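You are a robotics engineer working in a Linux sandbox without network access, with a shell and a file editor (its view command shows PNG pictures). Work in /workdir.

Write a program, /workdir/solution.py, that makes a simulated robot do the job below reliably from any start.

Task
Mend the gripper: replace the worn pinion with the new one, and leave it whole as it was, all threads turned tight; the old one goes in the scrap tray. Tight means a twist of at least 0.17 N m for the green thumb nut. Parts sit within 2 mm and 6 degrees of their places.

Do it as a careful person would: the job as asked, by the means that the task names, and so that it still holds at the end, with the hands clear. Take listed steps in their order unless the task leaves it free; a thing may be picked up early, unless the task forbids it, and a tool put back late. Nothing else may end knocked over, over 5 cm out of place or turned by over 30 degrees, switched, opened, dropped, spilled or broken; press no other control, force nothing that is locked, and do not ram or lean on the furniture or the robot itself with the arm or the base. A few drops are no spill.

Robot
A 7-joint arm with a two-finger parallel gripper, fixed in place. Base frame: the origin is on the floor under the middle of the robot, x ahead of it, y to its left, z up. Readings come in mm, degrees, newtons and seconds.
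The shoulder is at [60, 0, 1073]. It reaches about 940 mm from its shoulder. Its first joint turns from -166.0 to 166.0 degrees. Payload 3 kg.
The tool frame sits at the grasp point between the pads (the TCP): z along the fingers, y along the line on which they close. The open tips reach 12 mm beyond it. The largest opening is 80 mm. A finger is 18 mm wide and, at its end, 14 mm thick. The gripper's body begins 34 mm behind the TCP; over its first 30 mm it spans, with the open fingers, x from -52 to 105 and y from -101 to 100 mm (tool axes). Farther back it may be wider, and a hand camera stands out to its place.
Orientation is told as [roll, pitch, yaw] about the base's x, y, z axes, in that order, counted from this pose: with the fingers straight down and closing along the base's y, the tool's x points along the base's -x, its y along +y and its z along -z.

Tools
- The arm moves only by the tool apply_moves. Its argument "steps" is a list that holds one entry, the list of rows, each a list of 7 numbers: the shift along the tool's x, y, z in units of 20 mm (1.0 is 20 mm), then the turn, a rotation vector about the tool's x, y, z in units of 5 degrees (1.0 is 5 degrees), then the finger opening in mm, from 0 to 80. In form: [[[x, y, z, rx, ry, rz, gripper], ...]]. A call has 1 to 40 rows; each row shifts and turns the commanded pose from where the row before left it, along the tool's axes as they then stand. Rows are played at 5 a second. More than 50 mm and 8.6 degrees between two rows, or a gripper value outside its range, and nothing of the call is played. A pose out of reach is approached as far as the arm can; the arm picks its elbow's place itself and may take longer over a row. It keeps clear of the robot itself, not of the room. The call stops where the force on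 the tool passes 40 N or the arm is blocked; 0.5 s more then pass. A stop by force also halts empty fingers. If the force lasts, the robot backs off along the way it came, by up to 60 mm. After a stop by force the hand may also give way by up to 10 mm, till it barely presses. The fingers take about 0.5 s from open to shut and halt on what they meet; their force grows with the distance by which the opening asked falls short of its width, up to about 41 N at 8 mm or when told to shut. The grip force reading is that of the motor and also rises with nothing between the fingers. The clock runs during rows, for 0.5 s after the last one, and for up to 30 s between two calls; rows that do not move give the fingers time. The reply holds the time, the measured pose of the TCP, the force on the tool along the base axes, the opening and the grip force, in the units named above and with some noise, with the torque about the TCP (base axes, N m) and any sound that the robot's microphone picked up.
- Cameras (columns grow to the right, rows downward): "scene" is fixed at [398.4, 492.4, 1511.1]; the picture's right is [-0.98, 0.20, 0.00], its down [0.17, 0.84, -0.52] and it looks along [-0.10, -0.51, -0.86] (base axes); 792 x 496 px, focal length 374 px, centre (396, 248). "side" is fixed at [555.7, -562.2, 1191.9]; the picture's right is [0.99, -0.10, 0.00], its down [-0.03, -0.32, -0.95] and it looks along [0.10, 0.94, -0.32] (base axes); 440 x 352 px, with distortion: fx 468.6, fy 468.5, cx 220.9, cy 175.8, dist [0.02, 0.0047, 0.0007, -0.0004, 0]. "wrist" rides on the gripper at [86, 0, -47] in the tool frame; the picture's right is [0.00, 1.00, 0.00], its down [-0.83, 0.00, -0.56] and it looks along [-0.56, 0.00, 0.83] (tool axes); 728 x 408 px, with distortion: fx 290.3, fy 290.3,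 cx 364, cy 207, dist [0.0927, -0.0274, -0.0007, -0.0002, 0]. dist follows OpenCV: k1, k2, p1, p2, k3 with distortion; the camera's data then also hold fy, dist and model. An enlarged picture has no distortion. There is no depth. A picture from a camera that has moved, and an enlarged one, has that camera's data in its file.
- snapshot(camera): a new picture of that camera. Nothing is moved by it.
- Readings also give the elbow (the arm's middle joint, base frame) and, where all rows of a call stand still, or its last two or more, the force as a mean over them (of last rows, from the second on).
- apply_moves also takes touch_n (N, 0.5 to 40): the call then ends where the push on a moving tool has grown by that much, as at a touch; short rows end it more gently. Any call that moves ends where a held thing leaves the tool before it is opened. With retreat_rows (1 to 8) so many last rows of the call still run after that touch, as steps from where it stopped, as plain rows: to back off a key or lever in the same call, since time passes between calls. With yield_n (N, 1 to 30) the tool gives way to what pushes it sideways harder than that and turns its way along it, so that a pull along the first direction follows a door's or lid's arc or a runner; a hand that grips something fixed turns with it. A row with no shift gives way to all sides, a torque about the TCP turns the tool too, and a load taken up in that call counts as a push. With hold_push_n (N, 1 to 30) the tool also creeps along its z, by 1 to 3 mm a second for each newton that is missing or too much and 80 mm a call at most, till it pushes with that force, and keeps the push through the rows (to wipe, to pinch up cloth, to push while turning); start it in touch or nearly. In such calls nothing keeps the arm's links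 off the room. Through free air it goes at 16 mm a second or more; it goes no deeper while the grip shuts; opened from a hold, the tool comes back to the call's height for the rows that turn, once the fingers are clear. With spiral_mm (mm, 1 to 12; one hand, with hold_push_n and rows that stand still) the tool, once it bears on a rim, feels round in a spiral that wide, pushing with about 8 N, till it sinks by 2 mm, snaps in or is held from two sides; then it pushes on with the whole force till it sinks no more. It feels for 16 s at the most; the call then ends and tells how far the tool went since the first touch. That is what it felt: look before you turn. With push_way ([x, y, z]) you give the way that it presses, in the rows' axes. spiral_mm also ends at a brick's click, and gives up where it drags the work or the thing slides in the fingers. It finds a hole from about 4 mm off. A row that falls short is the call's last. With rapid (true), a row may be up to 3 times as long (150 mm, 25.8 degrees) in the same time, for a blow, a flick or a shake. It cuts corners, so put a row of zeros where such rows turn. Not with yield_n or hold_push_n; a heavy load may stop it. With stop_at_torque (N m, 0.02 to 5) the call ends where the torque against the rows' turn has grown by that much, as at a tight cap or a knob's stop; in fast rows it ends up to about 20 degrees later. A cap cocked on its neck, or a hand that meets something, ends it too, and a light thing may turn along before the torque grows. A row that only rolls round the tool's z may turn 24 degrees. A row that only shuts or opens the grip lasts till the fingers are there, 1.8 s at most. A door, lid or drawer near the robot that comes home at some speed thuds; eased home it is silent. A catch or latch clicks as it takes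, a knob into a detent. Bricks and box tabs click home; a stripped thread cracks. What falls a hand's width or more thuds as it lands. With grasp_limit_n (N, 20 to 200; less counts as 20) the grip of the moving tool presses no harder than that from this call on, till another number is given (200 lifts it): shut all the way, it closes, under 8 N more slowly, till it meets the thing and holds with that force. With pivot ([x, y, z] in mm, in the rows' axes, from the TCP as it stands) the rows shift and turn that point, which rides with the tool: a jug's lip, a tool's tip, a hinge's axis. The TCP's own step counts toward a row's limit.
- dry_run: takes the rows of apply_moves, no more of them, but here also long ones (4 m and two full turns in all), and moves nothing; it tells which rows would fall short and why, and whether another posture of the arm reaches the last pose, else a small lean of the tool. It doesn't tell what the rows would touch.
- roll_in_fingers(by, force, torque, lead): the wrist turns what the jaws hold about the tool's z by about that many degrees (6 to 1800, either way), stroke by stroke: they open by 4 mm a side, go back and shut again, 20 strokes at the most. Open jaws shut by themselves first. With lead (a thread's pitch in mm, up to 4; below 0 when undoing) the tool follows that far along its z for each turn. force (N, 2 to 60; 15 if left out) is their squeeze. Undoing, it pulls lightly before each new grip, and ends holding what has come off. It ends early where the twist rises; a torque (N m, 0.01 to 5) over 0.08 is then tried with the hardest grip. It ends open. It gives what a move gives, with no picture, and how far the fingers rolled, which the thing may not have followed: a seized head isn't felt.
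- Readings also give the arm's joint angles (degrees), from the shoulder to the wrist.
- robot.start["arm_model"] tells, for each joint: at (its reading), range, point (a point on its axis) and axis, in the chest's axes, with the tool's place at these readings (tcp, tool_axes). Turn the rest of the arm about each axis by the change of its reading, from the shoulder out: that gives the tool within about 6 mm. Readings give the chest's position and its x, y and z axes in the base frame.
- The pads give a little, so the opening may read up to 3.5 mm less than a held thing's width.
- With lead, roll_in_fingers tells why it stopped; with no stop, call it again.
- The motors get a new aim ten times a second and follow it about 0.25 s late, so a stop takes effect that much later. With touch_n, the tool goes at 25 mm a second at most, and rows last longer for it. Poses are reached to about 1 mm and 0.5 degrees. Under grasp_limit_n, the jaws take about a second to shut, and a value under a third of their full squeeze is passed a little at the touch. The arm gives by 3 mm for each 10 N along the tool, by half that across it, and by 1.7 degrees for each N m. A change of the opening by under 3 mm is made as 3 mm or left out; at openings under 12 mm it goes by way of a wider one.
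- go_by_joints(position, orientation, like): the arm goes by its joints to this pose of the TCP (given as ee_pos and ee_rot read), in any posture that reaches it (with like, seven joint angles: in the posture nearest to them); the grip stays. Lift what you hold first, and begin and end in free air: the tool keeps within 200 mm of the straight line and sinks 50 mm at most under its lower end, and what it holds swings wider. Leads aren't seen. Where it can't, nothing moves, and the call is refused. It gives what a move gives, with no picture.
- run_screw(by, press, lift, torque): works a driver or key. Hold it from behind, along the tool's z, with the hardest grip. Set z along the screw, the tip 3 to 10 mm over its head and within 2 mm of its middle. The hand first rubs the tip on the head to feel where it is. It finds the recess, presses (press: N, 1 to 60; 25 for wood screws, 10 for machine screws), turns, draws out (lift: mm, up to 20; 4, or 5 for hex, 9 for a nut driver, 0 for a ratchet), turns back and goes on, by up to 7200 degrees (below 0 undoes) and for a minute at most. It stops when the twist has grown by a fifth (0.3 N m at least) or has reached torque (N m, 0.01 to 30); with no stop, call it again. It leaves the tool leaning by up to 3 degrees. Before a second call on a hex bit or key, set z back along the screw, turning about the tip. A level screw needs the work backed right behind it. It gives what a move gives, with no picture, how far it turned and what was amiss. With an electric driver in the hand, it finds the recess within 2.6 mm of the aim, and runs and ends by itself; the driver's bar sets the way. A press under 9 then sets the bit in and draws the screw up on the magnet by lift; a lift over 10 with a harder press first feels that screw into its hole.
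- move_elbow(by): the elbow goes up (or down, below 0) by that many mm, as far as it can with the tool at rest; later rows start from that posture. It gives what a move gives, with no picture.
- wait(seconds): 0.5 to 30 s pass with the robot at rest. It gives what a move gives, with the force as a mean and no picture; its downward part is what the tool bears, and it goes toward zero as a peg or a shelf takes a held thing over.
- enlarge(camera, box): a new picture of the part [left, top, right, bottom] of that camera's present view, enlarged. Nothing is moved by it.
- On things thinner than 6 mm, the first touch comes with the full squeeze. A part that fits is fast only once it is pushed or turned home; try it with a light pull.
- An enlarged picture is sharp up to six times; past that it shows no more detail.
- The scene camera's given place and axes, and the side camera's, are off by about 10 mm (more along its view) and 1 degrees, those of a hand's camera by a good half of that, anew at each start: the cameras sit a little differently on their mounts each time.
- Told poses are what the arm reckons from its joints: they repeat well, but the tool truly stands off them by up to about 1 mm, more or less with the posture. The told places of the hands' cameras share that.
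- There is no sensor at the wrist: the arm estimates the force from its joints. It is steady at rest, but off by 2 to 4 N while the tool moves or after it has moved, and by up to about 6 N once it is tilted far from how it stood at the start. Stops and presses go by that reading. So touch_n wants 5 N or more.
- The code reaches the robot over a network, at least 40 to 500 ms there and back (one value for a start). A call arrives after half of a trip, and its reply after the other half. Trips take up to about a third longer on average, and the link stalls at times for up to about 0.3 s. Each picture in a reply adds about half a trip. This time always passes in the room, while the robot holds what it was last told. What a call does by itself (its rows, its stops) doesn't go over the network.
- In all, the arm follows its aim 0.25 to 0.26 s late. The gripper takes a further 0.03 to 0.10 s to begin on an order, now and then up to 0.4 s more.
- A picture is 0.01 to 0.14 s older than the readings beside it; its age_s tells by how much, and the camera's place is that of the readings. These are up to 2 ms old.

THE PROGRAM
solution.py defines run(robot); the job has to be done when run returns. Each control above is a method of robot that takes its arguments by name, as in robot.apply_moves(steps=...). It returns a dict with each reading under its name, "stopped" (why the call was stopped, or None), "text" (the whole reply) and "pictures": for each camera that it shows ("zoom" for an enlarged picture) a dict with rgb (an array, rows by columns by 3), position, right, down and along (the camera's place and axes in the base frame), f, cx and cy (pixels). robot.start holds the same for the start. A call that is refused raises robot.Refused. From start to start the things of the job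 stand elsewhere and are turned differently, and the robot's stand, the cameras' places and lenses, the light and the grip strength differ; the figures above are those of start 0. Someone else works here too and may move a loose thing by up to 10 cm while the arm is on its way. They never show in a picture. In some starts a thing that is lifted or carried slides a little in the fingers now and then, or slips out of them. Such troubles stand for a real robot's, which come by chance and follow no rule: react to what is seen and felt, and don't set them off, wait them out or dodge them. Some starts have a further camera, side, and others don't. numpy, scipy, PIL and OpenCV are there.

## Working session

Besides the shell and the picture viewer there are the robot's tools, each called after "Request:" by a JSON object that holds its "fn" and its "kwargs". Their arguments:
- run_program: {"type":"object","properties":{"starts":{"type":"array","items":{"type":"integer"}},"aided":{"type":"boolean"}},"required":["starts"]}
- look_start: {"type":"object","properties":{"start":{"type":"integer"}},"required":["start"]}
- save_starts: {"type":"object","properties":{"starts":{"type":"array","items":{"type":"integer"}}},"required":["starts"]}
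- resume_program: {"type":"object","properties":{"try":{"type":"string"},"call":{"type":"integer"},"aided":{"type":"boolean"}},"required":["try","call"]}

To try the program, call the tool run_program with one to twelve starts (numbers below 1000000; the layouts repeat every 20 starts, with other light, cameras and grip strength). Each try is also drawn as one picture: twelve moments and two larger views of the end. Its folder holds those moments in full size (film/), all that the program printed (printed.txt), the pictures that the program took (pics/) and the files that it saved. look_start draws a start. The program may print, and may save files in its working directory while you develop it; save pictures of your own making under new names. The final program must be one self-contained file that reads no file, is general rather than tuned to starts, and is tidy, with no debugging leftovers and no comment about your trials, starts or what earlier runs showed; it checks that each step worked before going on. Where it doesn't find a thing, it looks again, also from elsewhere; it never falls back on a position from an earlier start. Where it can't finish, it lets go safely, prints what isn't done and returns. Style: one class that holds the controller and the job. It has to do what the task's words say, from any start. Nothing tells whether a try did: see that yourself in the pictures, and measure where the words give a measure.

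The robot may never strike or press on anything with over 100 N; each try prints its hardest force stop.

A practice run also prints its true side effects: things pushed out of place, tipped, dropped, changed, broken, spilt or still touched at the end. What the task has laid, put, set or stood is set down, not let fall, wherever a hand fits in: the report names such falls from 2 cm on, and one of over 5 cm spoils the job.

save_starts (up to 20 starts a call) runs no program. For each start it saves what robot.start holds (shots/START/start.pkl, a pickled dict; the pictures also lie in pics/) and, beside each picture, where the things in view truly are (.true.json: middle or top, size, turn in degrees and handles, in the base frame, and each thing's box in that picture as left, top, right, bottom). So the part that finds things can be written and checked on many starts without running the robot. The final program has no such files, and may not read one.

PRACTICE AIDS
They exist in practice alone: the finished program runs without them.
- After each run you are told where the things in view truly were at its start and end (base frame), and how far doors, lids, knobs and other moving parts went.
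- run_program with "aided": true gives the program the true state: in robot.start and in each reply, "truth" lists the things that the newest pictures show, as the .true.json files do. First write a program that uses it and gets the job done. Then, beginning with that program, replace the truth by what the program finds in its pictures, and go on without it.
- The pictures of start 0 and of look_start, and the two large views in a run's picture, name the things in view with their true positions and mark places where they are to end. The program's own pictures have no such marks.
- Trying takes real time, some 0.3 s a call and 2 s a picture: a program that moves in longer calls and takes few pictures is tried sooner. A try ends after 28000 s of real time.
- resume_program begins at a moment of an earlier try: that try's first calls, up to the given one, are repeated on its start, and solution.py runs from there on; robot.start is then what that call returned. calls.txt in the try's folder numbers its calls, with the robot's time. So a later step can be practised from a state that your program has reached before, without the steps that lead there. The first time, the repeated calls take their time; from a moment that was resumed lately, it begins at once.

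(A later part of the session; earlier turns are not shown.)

```bash
cd /workdir; awk '/== remove near/,0' runs/017_start3/log.txt | tail -22 | cut -c1-220; for s in 1 4 7 9 11 12 14; do echo "--- $s"; grep -E "PLAN|DROP|SHAPE|GRASP|TROUBLE|PUT|candidates ->" runs/017_start$s/log.txt | cut -c1-250 | awk '/DROP/{f=1} f' | head -12; done
```

```text
#62 119s dropping<spin [-48.1 0.1 117.1] [0.0 -0.1 -140.5] F[-0.6 -0.4 0.7] Mz0.14 w22.5 g40 
#63 120s dropping<grip [-48.1 0.0 116.9] [0.0 -0.1 -140.7] F[-0.8 -0.4 0.7] Mz0.13 w22.5 g39 
#64 122s dropping<feel [-48.2 0.4 125.1] [0.0 -0.1 -140.7] F[-0.6 -1.3 -0.9] Mz0.1 w22.5 g39 
== lay_aside 
   PUT near nut [-99.9 92.0 14.7] [0.0 0.0 25.9] tilt 0
#65 124s dropping<travel [-48.3 0.5 134.9] [0.0 -0.1 -140.6] F[-0.1 -0.2 -0.2] Mz0.06 w22.5 g40 
#66 127s dropping<dropping [-65.0 30.0 135.1] [-0.1 0.0 156.5] F[0.7 -1.6 0.6] Mz0.06 w22.5 g38 
DROP ('near nut', 'off') -64.8 30.0 134.7
== free_hand 
#67 128s dropping<feel [-64.9 30.6 148.1] [-0.1 0.0 156.6] F[0.3 -0.8 0.0] Mz-0.09 w22.5 g39 
== lay_aside 
   PUT near nut [-99.9 92.0 14.7] [0.0 0.0 25.9] tilt 0
#68 133s dropping<travel [-100.2 92.2 132.8] [-0.3 0.1 26.3] F[0.0 -0.2 1.2] Mz0.0 w22.5 g39 
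#69 134s dropping<travel [-100.1 91.6 45.2] [-0.3 0.1 26.3] F[1.5 -1.2 1.2] Mz-0.01 w22.5 g40 
#70 look check_hold<put_down
   match check_hold v70 at[-100.47 91.46 43.65] d[-0.08 -0.24 1.91] yaw 167.0 score 0.45 col 0.95 err[-0.9 -0.1 1.2] tilt1
#71 136s dropping<feel [-99.8 91.6 23.7] [-0.2 0.1 26.3] F[0.8 -0.7 0.9] Mz-0.02 w22.5 g39 
#72 138s dropping<feel [-100.5 91.8 15.3] [-0.3 0.1 26.3] F[-1.1 -0.5 2.6] Mz0.03 w22.5 g39 stopped in row 9: TOUCH
#73 139s dropping<grip [-100.5 91.8 15.3] [-0.3 0.1 26.3] F[-0.7 -0.4 1.9] Mz0.02 w32.7 g0 
#74 140s dropping<grip [-100.5 91.8 15.3] [-0.3 0.1 25.8] F[-0.9 0.1 1.4] Mz0.04 w42.6 g0 
#75 142s dropping<feel [-100.5 91.5 44.8] [-0.3 0.1 25.8] F[-0.1 -1.0 0.2] Mz-0.07 w42.6 g0 
#76 145s dropping<travel [-100.3 91.7 300.6] [0.2 -0.1 25.8] F[-0.2 -2.6 0.2] Mz0.03 w79.6 g0 
--- 1
DROP ('bridge', 'off') -1.5 -66.0 177.2
TROUBLE remove bridge it slipped out of the fingers
   candidates -> ['50 -208 20', '52 342 20', '128 346 20', '-100 244 20', '-98 -232 20']
   SHAPE bridge views [138, 141, 144, 148, 151] from[43.9 -206.0 27.3] at[33.9 -211.3 19.9] tilt 2 x[-0.85 -0.52 -0.02] score 0.17 true gripper bridge err[-0.2 -0.7 0.5] tilt0 cpu 26
   GRASP bridge [33.9 -211.2 39.6] [-0.0 0.0 166.9] grip -5,21 straight True cost 10 cpu 0.3
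   PUT bridge [-115.8 -244.4 40.8] [0.0 0.0 163.9] tilt 0
   PUT collar [60.0 -132.3 13.6] [0.0 0.0 143.9] tilt 0
   PUT worn pinion [-122.2 -55.9 30.1] [0.0 0.0 23.9] tilt 0
   GRASP new pinion [-114.9 63.2 26.5] [0.0 0.0 16.3] grip -5,16 straight True cost 20 cpu 0.5
   GRASP collar [61.0 -132.2 13.5] [0.0 0.0 25.1] grip -4.5,19 straight True cost 19 cpu 0.4
DROP ('collar', 'on') 11.2 -23.9 151.4
TROUBLE fit collar it slipped out of the fingers
--- 4
DROP ('bridge', 'off') -16.7 42.0 177.3
TROUBLE remove bridge it slipped out of the fingers
   candidates -> ['60 340 20', '144 340 20', '-90 -226 20', '-92 -110 20', '-92 54 20']
   SHAPE bridge views [134, 136, 138, 140, 142] from[49.9 354.1 24.4] at[97.8 352.6 16.2] tilt 82 x[0.99 -0.12 0.01] score -0.07 true gripper bridge err[108.6 320.3 -70.0] tilt90 cpu 15
   SHAPE bridge views [144, 146, 148, 150, 152] from[135.9 352.1 9.8] at[96.5 348.7 18.9] tilt 122 x[1.00 -0.02 -0.05] score -0.03 true gripper bridge err[107.3 316.3 -67.3] tilt90 cpu 17
   SHAPE bridge views [187, 189, 191, 193, 195] from[-10.5 25.0 90.1] at[-10.1 33.3 86.6] tilt 93 x[0.97 -0.23 0.03] score 0.10 true gripper bridge err[0.8 1.0 0.4] tilt90 cpu 12
   candidates -> ['58 340 20', '152 342 20', '-92 -220 20', '-88 232 20', '-92 -48 20']
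   SHAPE bridge views [203, 205, 207, 209, 211] from[49.9 352.1 24.4] at[95.3 348.7 18.9] tilt 121 x[-1.00 0.00 -0.05] score -0.09 true gripper bridge err[106.1 316.4 -67.3] tilt90 cpu 14
   SHAPE bridge views [213, 215, 217, 219, 221] from[135.8 354.1 4.0] at[110.2 349.1 18.9] tilt 122 x[1.00 -0.01 -0.01] score 0.02 true gripper bridge err[121.1 316.8 -67.3] tilt90 cpu 19
   SHAPE bridge views [257, 259, 261, 263, 265] from[-10.5 25.0 90.1] at[-10.3 33.9 86.0] tilt 93 x[-0.97 0.22 -0.01] score 0.11 true gripper bridge err[0.5 1.6 -0.2] tilt90 cpu 18
TROUBLE remove bridge it was not found
   candidates -> ['60 340 20', '136 340 20', '-88 -222 20', '-92 -44 20', '-88 228 20']
--- 7
DROP ('far nut', 'off') 59.9 -30.8 134.1
TROUBLE remove far nut it slipped out of the fingers
   candidates -> ['66 -28 6']
   SHAPE far nut views [121, 125, 127, 129, 131] from[57.9 -36.1 9.5] at[60.2 -30.2 11.0] tilt 173 x[-0.36 0.93 -0.06] score 0.61 true green thumb nut err[0.0 0.1 5.5] tilt0 cpu 3
TROUBLE remove far nut there is no room to take it
   SHAPE far nut views [136, 140, 143, 145, 148] from[64.4 -36.5 9.8] at[60.2 -30.2 7.4] tilt 8 x[-0.22 0.97 -0.08] score 0.61 true green thumb nut err[0.1 0.2 1.9] tilt0 cpu 5
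TROUBLE remove far nut there is no room to take it
TROUBLE remove far nut there is no room to take it
--- 9
DROP ('far nut', 'off') 50.7 -4.2 135.0
TROUBLE remove far nut it slipped out of the fingers
   candidates -> ['24 -154 6', '348 -152 6']
   SHAPE far nut views [121, 123, 125, 127, 129] from[22.0 -143.9 6.8] at[25.0 -150.2 6.3] tilt 179 x[-0.94 0.33 0.01] score 0.50 true green thumb nut err[-0.4 0.7 6.0] tilt180 cpu 3
TROUBLE remove far nut there is no room to take it
   SHAPE far nut views [133, 136, 140, 142, 146] from[18.8 -150.2 4.0] at[25.2 -149.6 3.6] tilt 1 x[0.61 0.80 0.02] score 0.57 true green thumb nut err[-0.2 1.3 3.3] tilt180 cpu 3
   GRASP far nut [25.3 -148.2 14.5] [0.0 0.0 138.3] grip -4.5,23 straight True cost 23 cpu 0.6
   GRASP far nut [25.1 -150.7 14.5] [0.0 0.0 138.1] grip -4.5,23 straight True cost 15 cpu 0.5
   GRASP far nut [24.6 -149.9 14.5] [0.0 0.0 138.2] grip -4.5,23 straight True cost 18 cpu 0.6
   GRASP far nut [24.8 -149.9 14.5] [0.0 0.0 138.2] grip -4.5,23 straight True cost 17 cpu 0.3
   GRASP far nut [24.5 -149.9 14.5] [0.0 0.0 138.2] grip -4.5,23 straight True cost 16 cpu 0.4
   GRASP far nut [24.2 -150.0 14.5] [0.0 0.0 138.2] grip -4.5,23 straight True cost 17 cpu 0.4
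--- 11
DROP ('far nut', 'off') 51.9 -9.1 135.2
TROUBLE remove far nut it slipped out of the fingers
   candidates -> ['200 -162 6', '304 -144 6']
   SHAPE far nut views [120, 122, 124, 127, 129] from[194.3 -156.3 4.0] at[199.5 -159.9 6.9] tilt 175 x[0.96 -0.27 -0.09] score 0.65 true green thumb nut err[-0.7 0.6 0.6] tilt180 cpu 4
TROUBLE remove far nut there is no room to take it
   SHAPE far nut views [134, 137, 139, 141, 143] from[195.1 -155.5 4.0] at[197.8 -159.8 5.3] tilt 1 x[0.17 0.99 -0.00] score 0.62 true green thumb nut err[-2.5 0.8 -1.0] tilt180 cpu 3
TROUBLE remove far nut there is no room to take it
TROUBLE remove far nut there is no room to take it
--- 12
DROP ('near nut', 'off') -54.9 8.5 134.9
TROUBLE remove near nut it slipped out of the fingers
   candidates -> []
   candidates -> []
TROUBLE remove near nut it was not found
   candidates -> []
   candidates -> []
TROUBLE remove near nut it was not found
   candidates -> []
   candidates -> []
TROUBLE remove near nut it was not found
--- 14
DROP ('far nut', 'off') 47.7 2.9 149.7
TROUBLE remove far nut it slipped out of the fingers
   candidates -> ['66 170 6']
   SHAPE far nut views [120, 123, 126, 128, 132] from[57.9 170.0 6.7] at[65.4 170.6 6.6] tilt 177 x[-0.47 0.88 0.04] score 0.63 true green thumb nut err[0.2 -0.3 1.0] tilt180 cpu 3
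TROUBLE remove far nut there is no room to take it
   SHAPE far nut views [138, 141, 143, 147, 149] from[59.1 170.6 4.0] at[65.2 170.7 6.1] tilt 180 x[1.00 0.05 -0.00] score 0.63 true green thumb nut err[0.0 -0.1 0.5] tilt180 cpu 3
TROUBLE remove far nut there is no room to take it
   SHAPE far nut views [155, 158, 160, 164, 166] from[59.0 170.7 4.0] at[65.2 170.8 6.5] tilt 179 x[0.94 0.33 -0.02] score 0.63 true green thumb nut err[0.0 0.0 0.9] tilt180 cpu 2
TROUBLE remove far nut there is no room to take it
```

```bash
cd /workdir && ls && sed -n 1,400p main.py
```

```text
dev.py
e1.py
ed.py
geo.py
lay.py
lib.py
main.py
mk.sh
mont.py
off.py
off2.py
old
pics
runs
shots
solution.py
start0
t1.py
t2.py
t3.py
t4.py
t5.py
t5b.py
t6.py
v
vis.py
x1.py
x2.py
x3.py
"""Replace the worn pinion of a small rack-and-pinion gripper.

Lengths are in mm, angles in degrees. The gripper under repair is called the unit. Its frame has
the origin on the table under the shaft, x along the bridge (away from the robot) and z up.
A part's frame has the origin in the middle of its top face and z along its axis.
A pose of the hand is [x, y, z, roll, lean, yaw], with the yaw not wrapped.
"""
from itertools import combinations, product
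from types import SimpleNamespace as Record

import cv2
import numpy as np
from scipy.optimize import differential_evolution, least_squares
from scipy.spatial import Delaunay
from scipy.spatial.transform import Rotation

X, Y, Z = np.eye(3)
FINGERS_DOWN = np.diag([-1., 1., -1.])
SHOULDER = np.array([60., 0., 1073.])
WRIST_BACK, WRIST_ASIDE, WRIST_REACH = 207, 88, 716
YAW_RANGE = (-95, 185)          # of the hand, counted from the direction in which the arm points
LEANS = (0, -10, -16, -21, 10, 20, 30, 40, 48)
GIVE = .3                       # of the arm along the tool, for each newton
TIP = 11.7                      # of the fingers, beyond the TCP
CELL, CELLS = 2, 500            # of the map, which is centred on the unit
MARGINS = (2, 4, 7, 10, 14)
STUD, PITCH, THREAD = 48, 1.0, 6.0
JAW_PLACES, JAW_TOP = (-48.3, 48.3), 124
TIGHT = .17
TRAY_HEIGHT, TRAY_FLOOR = 28, 4

# Boxes are (x0, x1, y0, y1, z0, z1).
UNIT = [(-34, 34, -66, 66, 28, 71), (-60, 60, -11, 11, 35, 60), (-3, 3, -3, 3, 58, 93),
        (42, 54, -6, 6, 60, 106), (-54, -42, -6, 6, 60, 106), (-10, 10, 42, 57, 70, 124), (-10, 10, -57, -42, 70, 124),
        (-46, 46, -26, 26, 0, 8), (-26, 26, -46, 46, 0, 8), (-37, 37, -37, 37, 0, 8), (-28, 28, -28, 28, 0, 30)]
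HAND = [(-22, 22, -102, 102, -50, -34), (-33, 33, -102, 102, -105, -50), (-54, -29, -32, 32, -105, -50),
        (66, 106, -16, 16, -75, -34), (30, 90, -10, 10, -110, -62), (-48, 48, -48, 48, -150, -105),
        (-70, 70, -70, 70, -260, -150)]


def turn(yaw, lean=0., roll=0.):
    return Rotation.from_euler('xyz', [roll, lean, yaw], degrees=True).as_matrix()


def tool_axes(pose):
    return turn(*pose[:2:-1]) @ FINGERS_DOWN


def heading(vector):
    return np.degrees(np.arctan2(vector[1], vector[0]))


def tilt(axes):
    return np.degrees(np.arctan2(np.hypot(*axes[:2, 2]), axes[2, 2]))


def wrap(angle, period=360):
    return (angle + period / 2) % period - period / 2


def at_height(pose, z):
    return np.r_[pose[:2], z, pose[3:]]


def corners(box, grown=0.):
    return np.array(list(product(*(np.reshape(box, (3, 2)) + [-grown, grown]))), float)


def lattice(low, high, step):
    return np.stack(np.meshgrid(*(np.linspace(a, b, int((b - a) / step) + 2) for a, b in zip(low, high))), -1)


def skin(boxes):
    """Points all over the surfaces of these boxes."""
    grids = [(lattice(box[::2], box[1::2], 5), box) for box in boxes]
    return np.vstack([grid[((grid == box[::2]) | (grid == box[1::2])).any(-1)] for grid, box in grids])


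def filling(solids):
    """Points all through these convex solids, each given by its corners."""
    grids = [(lattice(solid.min(0), solid.max(0), 3), solid) for solid in solids]
    return np.vstack(solids + [grid[Delaunay(solid).find_simplex(grid) >= 0] for grid, solid in grids])


def paint(shape, hulls):
    """The pixels under the hull of any of these sets of picture points."""
    image = np.zeros(shape[:2], np.uint8)
    for hull in hulls:
        cv2.fillConvexPoly(image, cv2.convexHull(np.int32(np.clip(hull, -1e5, 1e5) * 8)), 1, shift=3)
    return image > 0


def fingers(opening):
    half = opening / 2
    return [(-9, 9, *sorted((side * half, side * (half + thick))), *span)
            for side in (-1, 1) for thick, span in ((14, (-6, TIP)), (24, (-34, -6)))]


def circle(radius, count, z=0., x=0.):
    angles = np.arange(count) * 2 * np.pi / count
    return np.c_[x + radius * np.cos(angles), radius * np.sin(angles), np.full(count, z)]


def lathe(*rings):
    return np.vstack([circle(radius, 24, z) for radius, z in rings])


def outline(points, eye=1e9 * Z):
    """Edge samples along a closed line: the place, and the way to its left as seen from the eye."""
    inward = np.cross(eye - points, np.roll(points, -1, 0) - np.roll(points, 1, 0))
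    return np.c_[points, inward / np.linalg.norm(inward, axis=1)[:, None]]


def washer(outer, inner):
    return np.vstack([outline(circle(outer, 40)), outline(circle(inner, 24)[::-1])])


FLANK = np.array([[11.2, -1.4, -12], [12.3, -1.35, -12], [13.5, -1.1, -12], [14.8, -.75, -12], [15.9, -.4, -12]])
TEETH = [np.vstack([FLANK, FLANK[::-1] * [1, -1, 1]]) @ turn(k * 360 / 14) for k in range(14)]
PLATE = np.vstack([circle(7.5, 12, z, x) + y * Y for x, y, z in product((-52.4, 52.4), (-8.3, 8.3), (-13.9, -19.7))])

# solids: convex pieces; face: edges that show from above; grips: where on its axis the fingers may take it,
# along which of its axes they then close (None: any way across) and its width there, the usual one first;
# rise: TCP over the top face in that grip; lift: travel till it is off its shaft or studs;
# period: turn after which it is the same (0: round).
NUT = dict(solids=[lathe((11.15, 0), (11.9, -.8), (11.9, -8.8)), lathe((8.2, -8.8), (8.2, -13))],
           face=washer(11.15, 3.5), grips=[(-4.5, None, 23), (-6.5, Z, 13)],
           height=13, radius=12, rise=1.5, lift=10, period=0)
BRIDGE = dict(solids=[PLATE, lathe((10.8, -.5), (10.8, -14)), corners((19.5, 25, -14, 14, -39.6, -19)),
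                      corners((-25, -19.5, -14, 14, -39.6, -19))],
              face=np.vstack([outline(circle(3.5, 8, -13.9, x)[::-1]) for x in (-STUD, STUD)]),
              grips=[(-5, X, 21), (-32, X, 50), (-5, None, 21), (-17, Y, 31), (-10, Z, 20)],
              height=39.6, radius=62, rise=0, lift=23, period=360)
COLLAR = dict(solids=[lathe((9.3, 0), (10, -.7), (10, -8.5))], face=washer(9.3, 4.2),
              grips=[(-4.5, None, 19), (-4.5, Z, 9)], height=9, radius=10, rise=4.5, lift=13, period=0)
PINION = dict(solids=[lathe((8.5, 0), (8.5, -12)), lathe((11.4, -12), (11.4, -22))]
              + [np.vstack([tooth, tooth - 10 * Z]) for tooth in TEETH],
              face=np.vstack([washer(8.3, 3.3)] + [outline(tooth)[[1, 2, 3, 6, 7, 8]] for tooth in TEETH]),
              grips=[(-5, None, 16), (-17, None, 31), (-11, Z, 22)],
              height=22, radius=16, rise=4.5, lift=35, period=360 / 14)
JAW = Record(solids=[], face=np.array([[x, y, 0, 0, -np.sign(y), 0] for x in range(-7, 8) for y in (-3.2, 3.2)]))


class Mender:
    """Controller and job. A step that fails its check raises RuntimeError."""

    def __init__(self, robot):
        self.robot, self.reply = robot, robot.start
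        self.pose, self.doubt = self.measured(), 1.
        self.opening = float(np.clip(self.reply['grip_width'], 0, 80))
        self.mount = np.zeros(6)
        self.hand = skin(HAND)
        self.held = self.jaws = None
        self.origin = self.axes = self.yaw = self.table_colour = None
        self.free, self.blocked, self.tray = np.zeros((3, CELLS, CELLS), bool)
        self.overviews = []
        self.lens = robot.start['pictures']['wrist']
        back = tool_axes(self.pose).T
        self.eye = back @ (self.lens['position'] - self.pose[:3])
        self.eye_axes = self.told_axes(self.lens) @ back.T

        def part(name, kind, colour, seat, mounted=True):
            return Record(name=name, colour=colour, seat=seat, mounted=mounted, place=None, axes=np.eye(3),
                          cloud=filling(kind['solids']), width=kind['grips'][0][2], **kind)
        self.nuts = [part('near nut', NUT, 'green', 109 * Z - STUD * X),
                     part('far nut', NUT, 'green', 109 * Z + STUD * X)]
        self.bridge = part('bridge', BRIDGE, 'black', 110 * Z)
        self.collar = part('collar', COLLAR, 'brass', 89 * Z)
        self.worn = part('worn pinion', PINION, 'brown', 80 * Z)
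        self.new = part('new pinion', PINION, 'white', 80 * Z, mounted=False)
        self.parts = [*self.nuts, self.bridge, self.collar, self.worn, self.new]

    # ---- Motion

    def measured(self):
        position, (roll, lean, yaw) = self.reply['ee_pos'], self.reply['ee_rot']
        near = heading(position - SHOULDER) - self.reply['joint angles'][6]
        return np.r_[position, roll, lean, near + wrap(yaw - near)]

    def play(self, poses, opening, **options):
        """Lead the hand through these poses, one a row, and keep track of the commanded pose.

        Returns whether the call ran to its end.
        """
        start, rows = self.pose, []
        for before, after in zip([start, *poses], poses):
            back = tool_axes(before).T
            spin = Rotation.from_matrix(back @ tool_axes(after)).as_rotvec(degrees=True)
            rows.append([*map(float, back @ (after - before)[:3] / 20), *map(float, spin / 5), float(opening)])
        self.reply = self.robot.apply_moves(steps=[rows], **options)
        self.opening = opening
        stopped, now, way = self.reply['stopped'], self.measured(), poses[-1] - start
        short = 'out of reach' in self.reply['text']
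        if short or 'hold_push_n' in options or (stopped and "row's line" not in stopped):
            self.pose, self.doubt = now, 1.
            if 'hold_push_n' in options:
                self.pose[2] -= GIVE * max(self.reply['contact_force'][2], 0)
        elif stopped:
            self.pose, self.doubt = start + way * np.clip((now - start) @ way / (way @ way), 0, 1), self.doubt + .2
        else:
            self.pose, self.doubt = poses[-1], self.doubt + .01
            if not options and self.reply['finger_force'] < 5:
                gain = self.doubt / (self.doubt + 1)
                self.pose, self.doubt = self.pose + gain * (now - self.pose), gain
        if self.held and self.reply['grip_width'] < self.held.span - 6:
            self.held = None
            raise RuntimeError('it slipped out of the fingers')
        if short:
            raise RuntimeError('a pose is out of reach')
        if stopped and not options:
            raise RuntimeError('the hand met something')
        return not stopped

    def move(self, pose, opening=None, step=40., **options):
        """Go straight to a pose, by at most step mm a row. Returns whether the hand got there."""
        way = pose - self.pose
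        count = int(max(np.linalg.norm(way[:3]) / step, np.linalg.norm(way[3:]) / 8)) + 1
        poses = [*np.linspace(self.pose, pose, count + 1)[1:]] + [pose] * (not options)
        opening = self.opening if opening is None else opening
        return all(self.play(poses[k:k + 40], opening, **options) for k in range(0, len(poses), 40))

    def feel(self, z, step=2., force=7):
        """Go up or down to height z, or till the hand meets something. Returns whether it got there."""
        return self.move(at_height(self.pose, z), step=step, touch_n=force)

    def grip(self, opening):
        self.play([self.pose], opening)

    def spin(self, yaw, opening, rate=23., **options):
        """Set the fingers, then turn the hand about its own axis."""
        count = int(abs(yaw - self.pose[5]) / rate) + 1
        return self.play(list(np.linspace(self.pose, np.r_[self.pose[:5], yaw], count + 1)), opening, **options)

    def travel(self, pose, opening=None, stay_high=False):
        """Go to a pose over everything in the way; with stay_high, stop where things come near."""
        opening = self.opening if opening is None else opening
        body = self.body(max(opening, self.opening))
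        heights = self.heights()[-1]
        level = max(self.lowest(on_way, body, heights) for on_way in np.linspace(self.pose, pose, 25))
        level = max(level, self.origin[2] + 45 + (self.held.height if self.held else 0))
        if level > self.pose[2] + 1:
            self.move(at_height(self.pose, level))
        self.move(at_height(pose, max(level, pose[2])), opening)
        z = max(pose[2] + 30, self.lowest(pose, body, heights)) if stay_high else pose[2]
        if self.pose[2] > z + 2:
            self.move(at_height(pose, z))

    # ---- Reach and clearance

    @staticmethod
    def reachable(pose):
        wrist = pose[:3] - WRIST_BACK * tool_axes(pose)[:, 2] - SHOULDER
        out, aside = np.hypot(*wrist[:2]), pose[5] - heading(wrist)
        slope = np.radians(pose[4]) * np.cos(np.radians(aside))
        span = np.hypot(out - WRIST_ASIDE * np.cos(slope), wrist[2] + WRIST_ASIDE * np.sin(slope))
        return 250 < span < WRIST_REACH and YAW_RANGE[0] <= aside <= YAW_RANGE[1]

    def within_reach(self, pose):
        """The pose, drawn toward the robot as far as is needed."""
        for share in np.arange(0, .5, .01):
            nearer = pose - share * np.r_[pose[:2] - SHOULDER[:2], 0, 0, 0, 0]
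            if self.reachable(nearer):
                return nearer
        return None

    def world(self, local):
        return np.asarray(local, float) @ self.axes.T + self.origin

    def local(self, points):
        return (points - self.origin) @ self.axes

    def cell(self, points):
        """Index into the map of these places."""
        index = np.clip(np.rint(self.local(points)[..., :2] / CELL).astype(int) + CELLS // 2, 0, CELLS - 1)
        return index[..., 0], index[..., 1]

    def map_places(self, height):
        steps = (np.arange(CELLS) - CELLS // 2) * CELL
        return self.world(np.stack(np.meshgrid(steps, steps, [height], indexing='ij'), -1)[:, :, 0])

    def footprint(self, points):
        """The cells under the hull of these points."""
        return paint(self.free.shape, [np.c_[self.cell(points)[::-1]]])

    def solids(self, parts):
        """The convex pieces of the unit, and of those of these parts whose places are known."""
        return [self.world(corners(box)) for box in UNIT] + [
            solid @ part.axes.T + part.place for part in parts if part.place is not None for solid in part.solids]

    def relief(self, without=None):
        """Height over the table of the tray, the unit, the parts that lie about and all else.

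        What hides the table is taken to rise steeply from its near edge.
        """
        rows = np.arange(CELLS)[:, None]
        depth = (rows - np.maximum.accumulate(~self.blocked * rows)) * CELL
        relief = np.float32(self.blocked * np.minimum(25 + 2 * depth, 280))
        floor = cv2.erode(np.uint8(self.tray), np.ones((7, 7))) > 0
        relief[self.tray] = np.where(floor, 0, TRAY_HEIGHT + 4)[self.tray]
        for solid in self.solids(part for part in self.parts if part is not without):
            relief = np.maximum(relief, self.footprint(solid) * np.float32(solid[:, 2].max() - self.origin[2]))
        return relief

    def heights(self, without=None):
        """The relief grown by each of the margins. The bare table doesn't count."""
        relief = self.relief(without)
        grown = [cv2.dilate(relief, cv2.getStructuringElement(cv2.MORPH_ELLIPSE, (2 * (m // CELL) + 1,) * 2))
                 for m in MARGINS]
        return [np.where(g > 0, g + m, -50) + self.origin[2] for g, m in zip(grown, MARGINS)]

    def body(self, opening):
        """Points all over the hand and what it holds, in the tool's frame."""
        if self.held is None:
            return np.vstack([self.hand, skin(fingers(opening))])
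        carried = self.held.cloud @ self.held.hand_axes.T + self.held.hand_place
        return np.vstack([self.hand, skin(fingers(self.held.span + 12)), carried])

    def lowest(self, pose, body, heights):
        """The least height of the TCP at which the body is over these heights."""
        points = body @ tool_axes(pose).T + at_height(pose[:3], 0)
        return (heights[self.cell(points)] - points[:, 2]).max()

    def clearance(self, pose, body, heights):
        return max((m for m, h in zip(MARGINS, heights) if self.lowest(pose, body, h) <= pose[2]), default=0)

    def yaws(self, place):
        return heading(place - SHOULDER) + np.arange(YAW_RANGE[0] + 5, YAW_RANGE[1], 10)

    def best_option(self, options, heights, least, allowed=lambda option: True):
        """The option in reach that is best for its cost and the room round its body at its pose, or None."""
        best, lowest_cost = None, np.inf
        for option in sorted(options, key=lambda option: option.cost):
            if option.cost < lowest_cost and self.reachable(option.pose) and allowed(option):
                room = self.clearance(option.pose, option.body, heights)
                cost = option.cost + 3 * (MARGINS[-1] - room) + 100 * (room < MARGINS[1])
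                if room >= least and cost < lowest_cost:
                    best, lowest_cost = option, cost
        return best

    # ---- Seeing

    @staticmethod
    def told_axes(picture):
        return Rotation.from_matrix([picture[k] for k in ('right', 'down', 'along')]).as_matrix()

    def aim(self, view):
        """Set the view's camera from the told one and the measured error of its mount."""
        view.position = view.told_position + self.mount[:3] @ view.told_axes
        view.axes = Rotation.from_rotvec(self.mount[3:], degrees=True).as_matrix().T @ view.told_axes
        return view

    def look(self, target=None, radius=None):
        """A picture of the hand camera without distortion: all that it sees, or a ball round target."""
        if target is None:
            picture = self.robot.snapshot(camera='wrist')['pictures']['wrist']
        else:
            axes, lens = tool_axes(self.pose), self.lens
            eye = self.aim(Record(told_position=self.pose[:3] + axes @ self.eye, told_axes=self.eye_axes @ axes.T))
            ray = eye.axes @ (target - eye.position)
            slope = ray[:2] / ray[2]
            middle = slope * (1 + lens['dist'][0] * slope @ slope) * lens['f'] + [lens['cx'], lens['cy']]
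            size = np.array(lens['rgb'].shape[1::-1])
            half = size * np.clip(radius * lens['f'] / ray[2] * np.sqrt(1 + slope @ slope) / size[1], 1 / 12, .49)
            middle = np.clip(middle, half, size - half)
            box = [int(edge) for edge in (*(middle - half), *(middle + half))]
            picture = self.robot.enlarge(camera='wrist', box=box)['pictures']['zoom']
        rgb, focal, centre = picture['rgb'], picture['f'], np.array([picture['cx'], picture['cy']]) - .5
        if picture.get('dist') is not None:
            matrix = np.array([[focal, 0, centre[0]], [0, focal, centre[1]], [0, 0, 1]])
            rgb = cv2.undistort(rgb, matrix, np.array(picture['dist'], float))
        axes = self.told_axes(picture)
        position, tool = np.array(picture['position']), axes.T @ self.eye_axes
        return self.aim(Record(rgb=rgb, focal=focal, centre=centre, told_position=position, told_axes=axes, tool=tool,
                               tcp=position - tool @ self.eye, opening=self.reply['grip_width']))

    @staticmethod
    def project(view, points):
        rays = (points - view.position) @ view.axes.T
        return rays[..., :2] / np.maximum(rays[..., 2:], 1) * view.focal + view.centre

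    @staticmethod
    def ray(view, pixel):
        way = np.r_[(pixel - view.centre) / view.focal, 1] @ view.axes
        return way / np.linalg.norm(way)

    def sample(self, view, image, points):
        pixels = np.float32(self.project(view, points))
        return cv2.remap(np.float32(image), pixels, None, cv2.INTER_LINEAR)

    def covered(self, view, solids):
        """The pixels that show any of these convex solids."""
        return paint(view.rgb.shape, [self.project(view, solid) for solid in solids
                                      if ((solid - view.position) @ view.axes[2] > 5).all()])

    @staticmethod
    def finger_solids(view, grown):
        return [corners(box, grown) @ view.tool.T + view.tcp for box in fingers(view.opening)]

    def unhidden(self, view):
        """The pixels that show neither the unit nor the fingers nor what they hold."""
```

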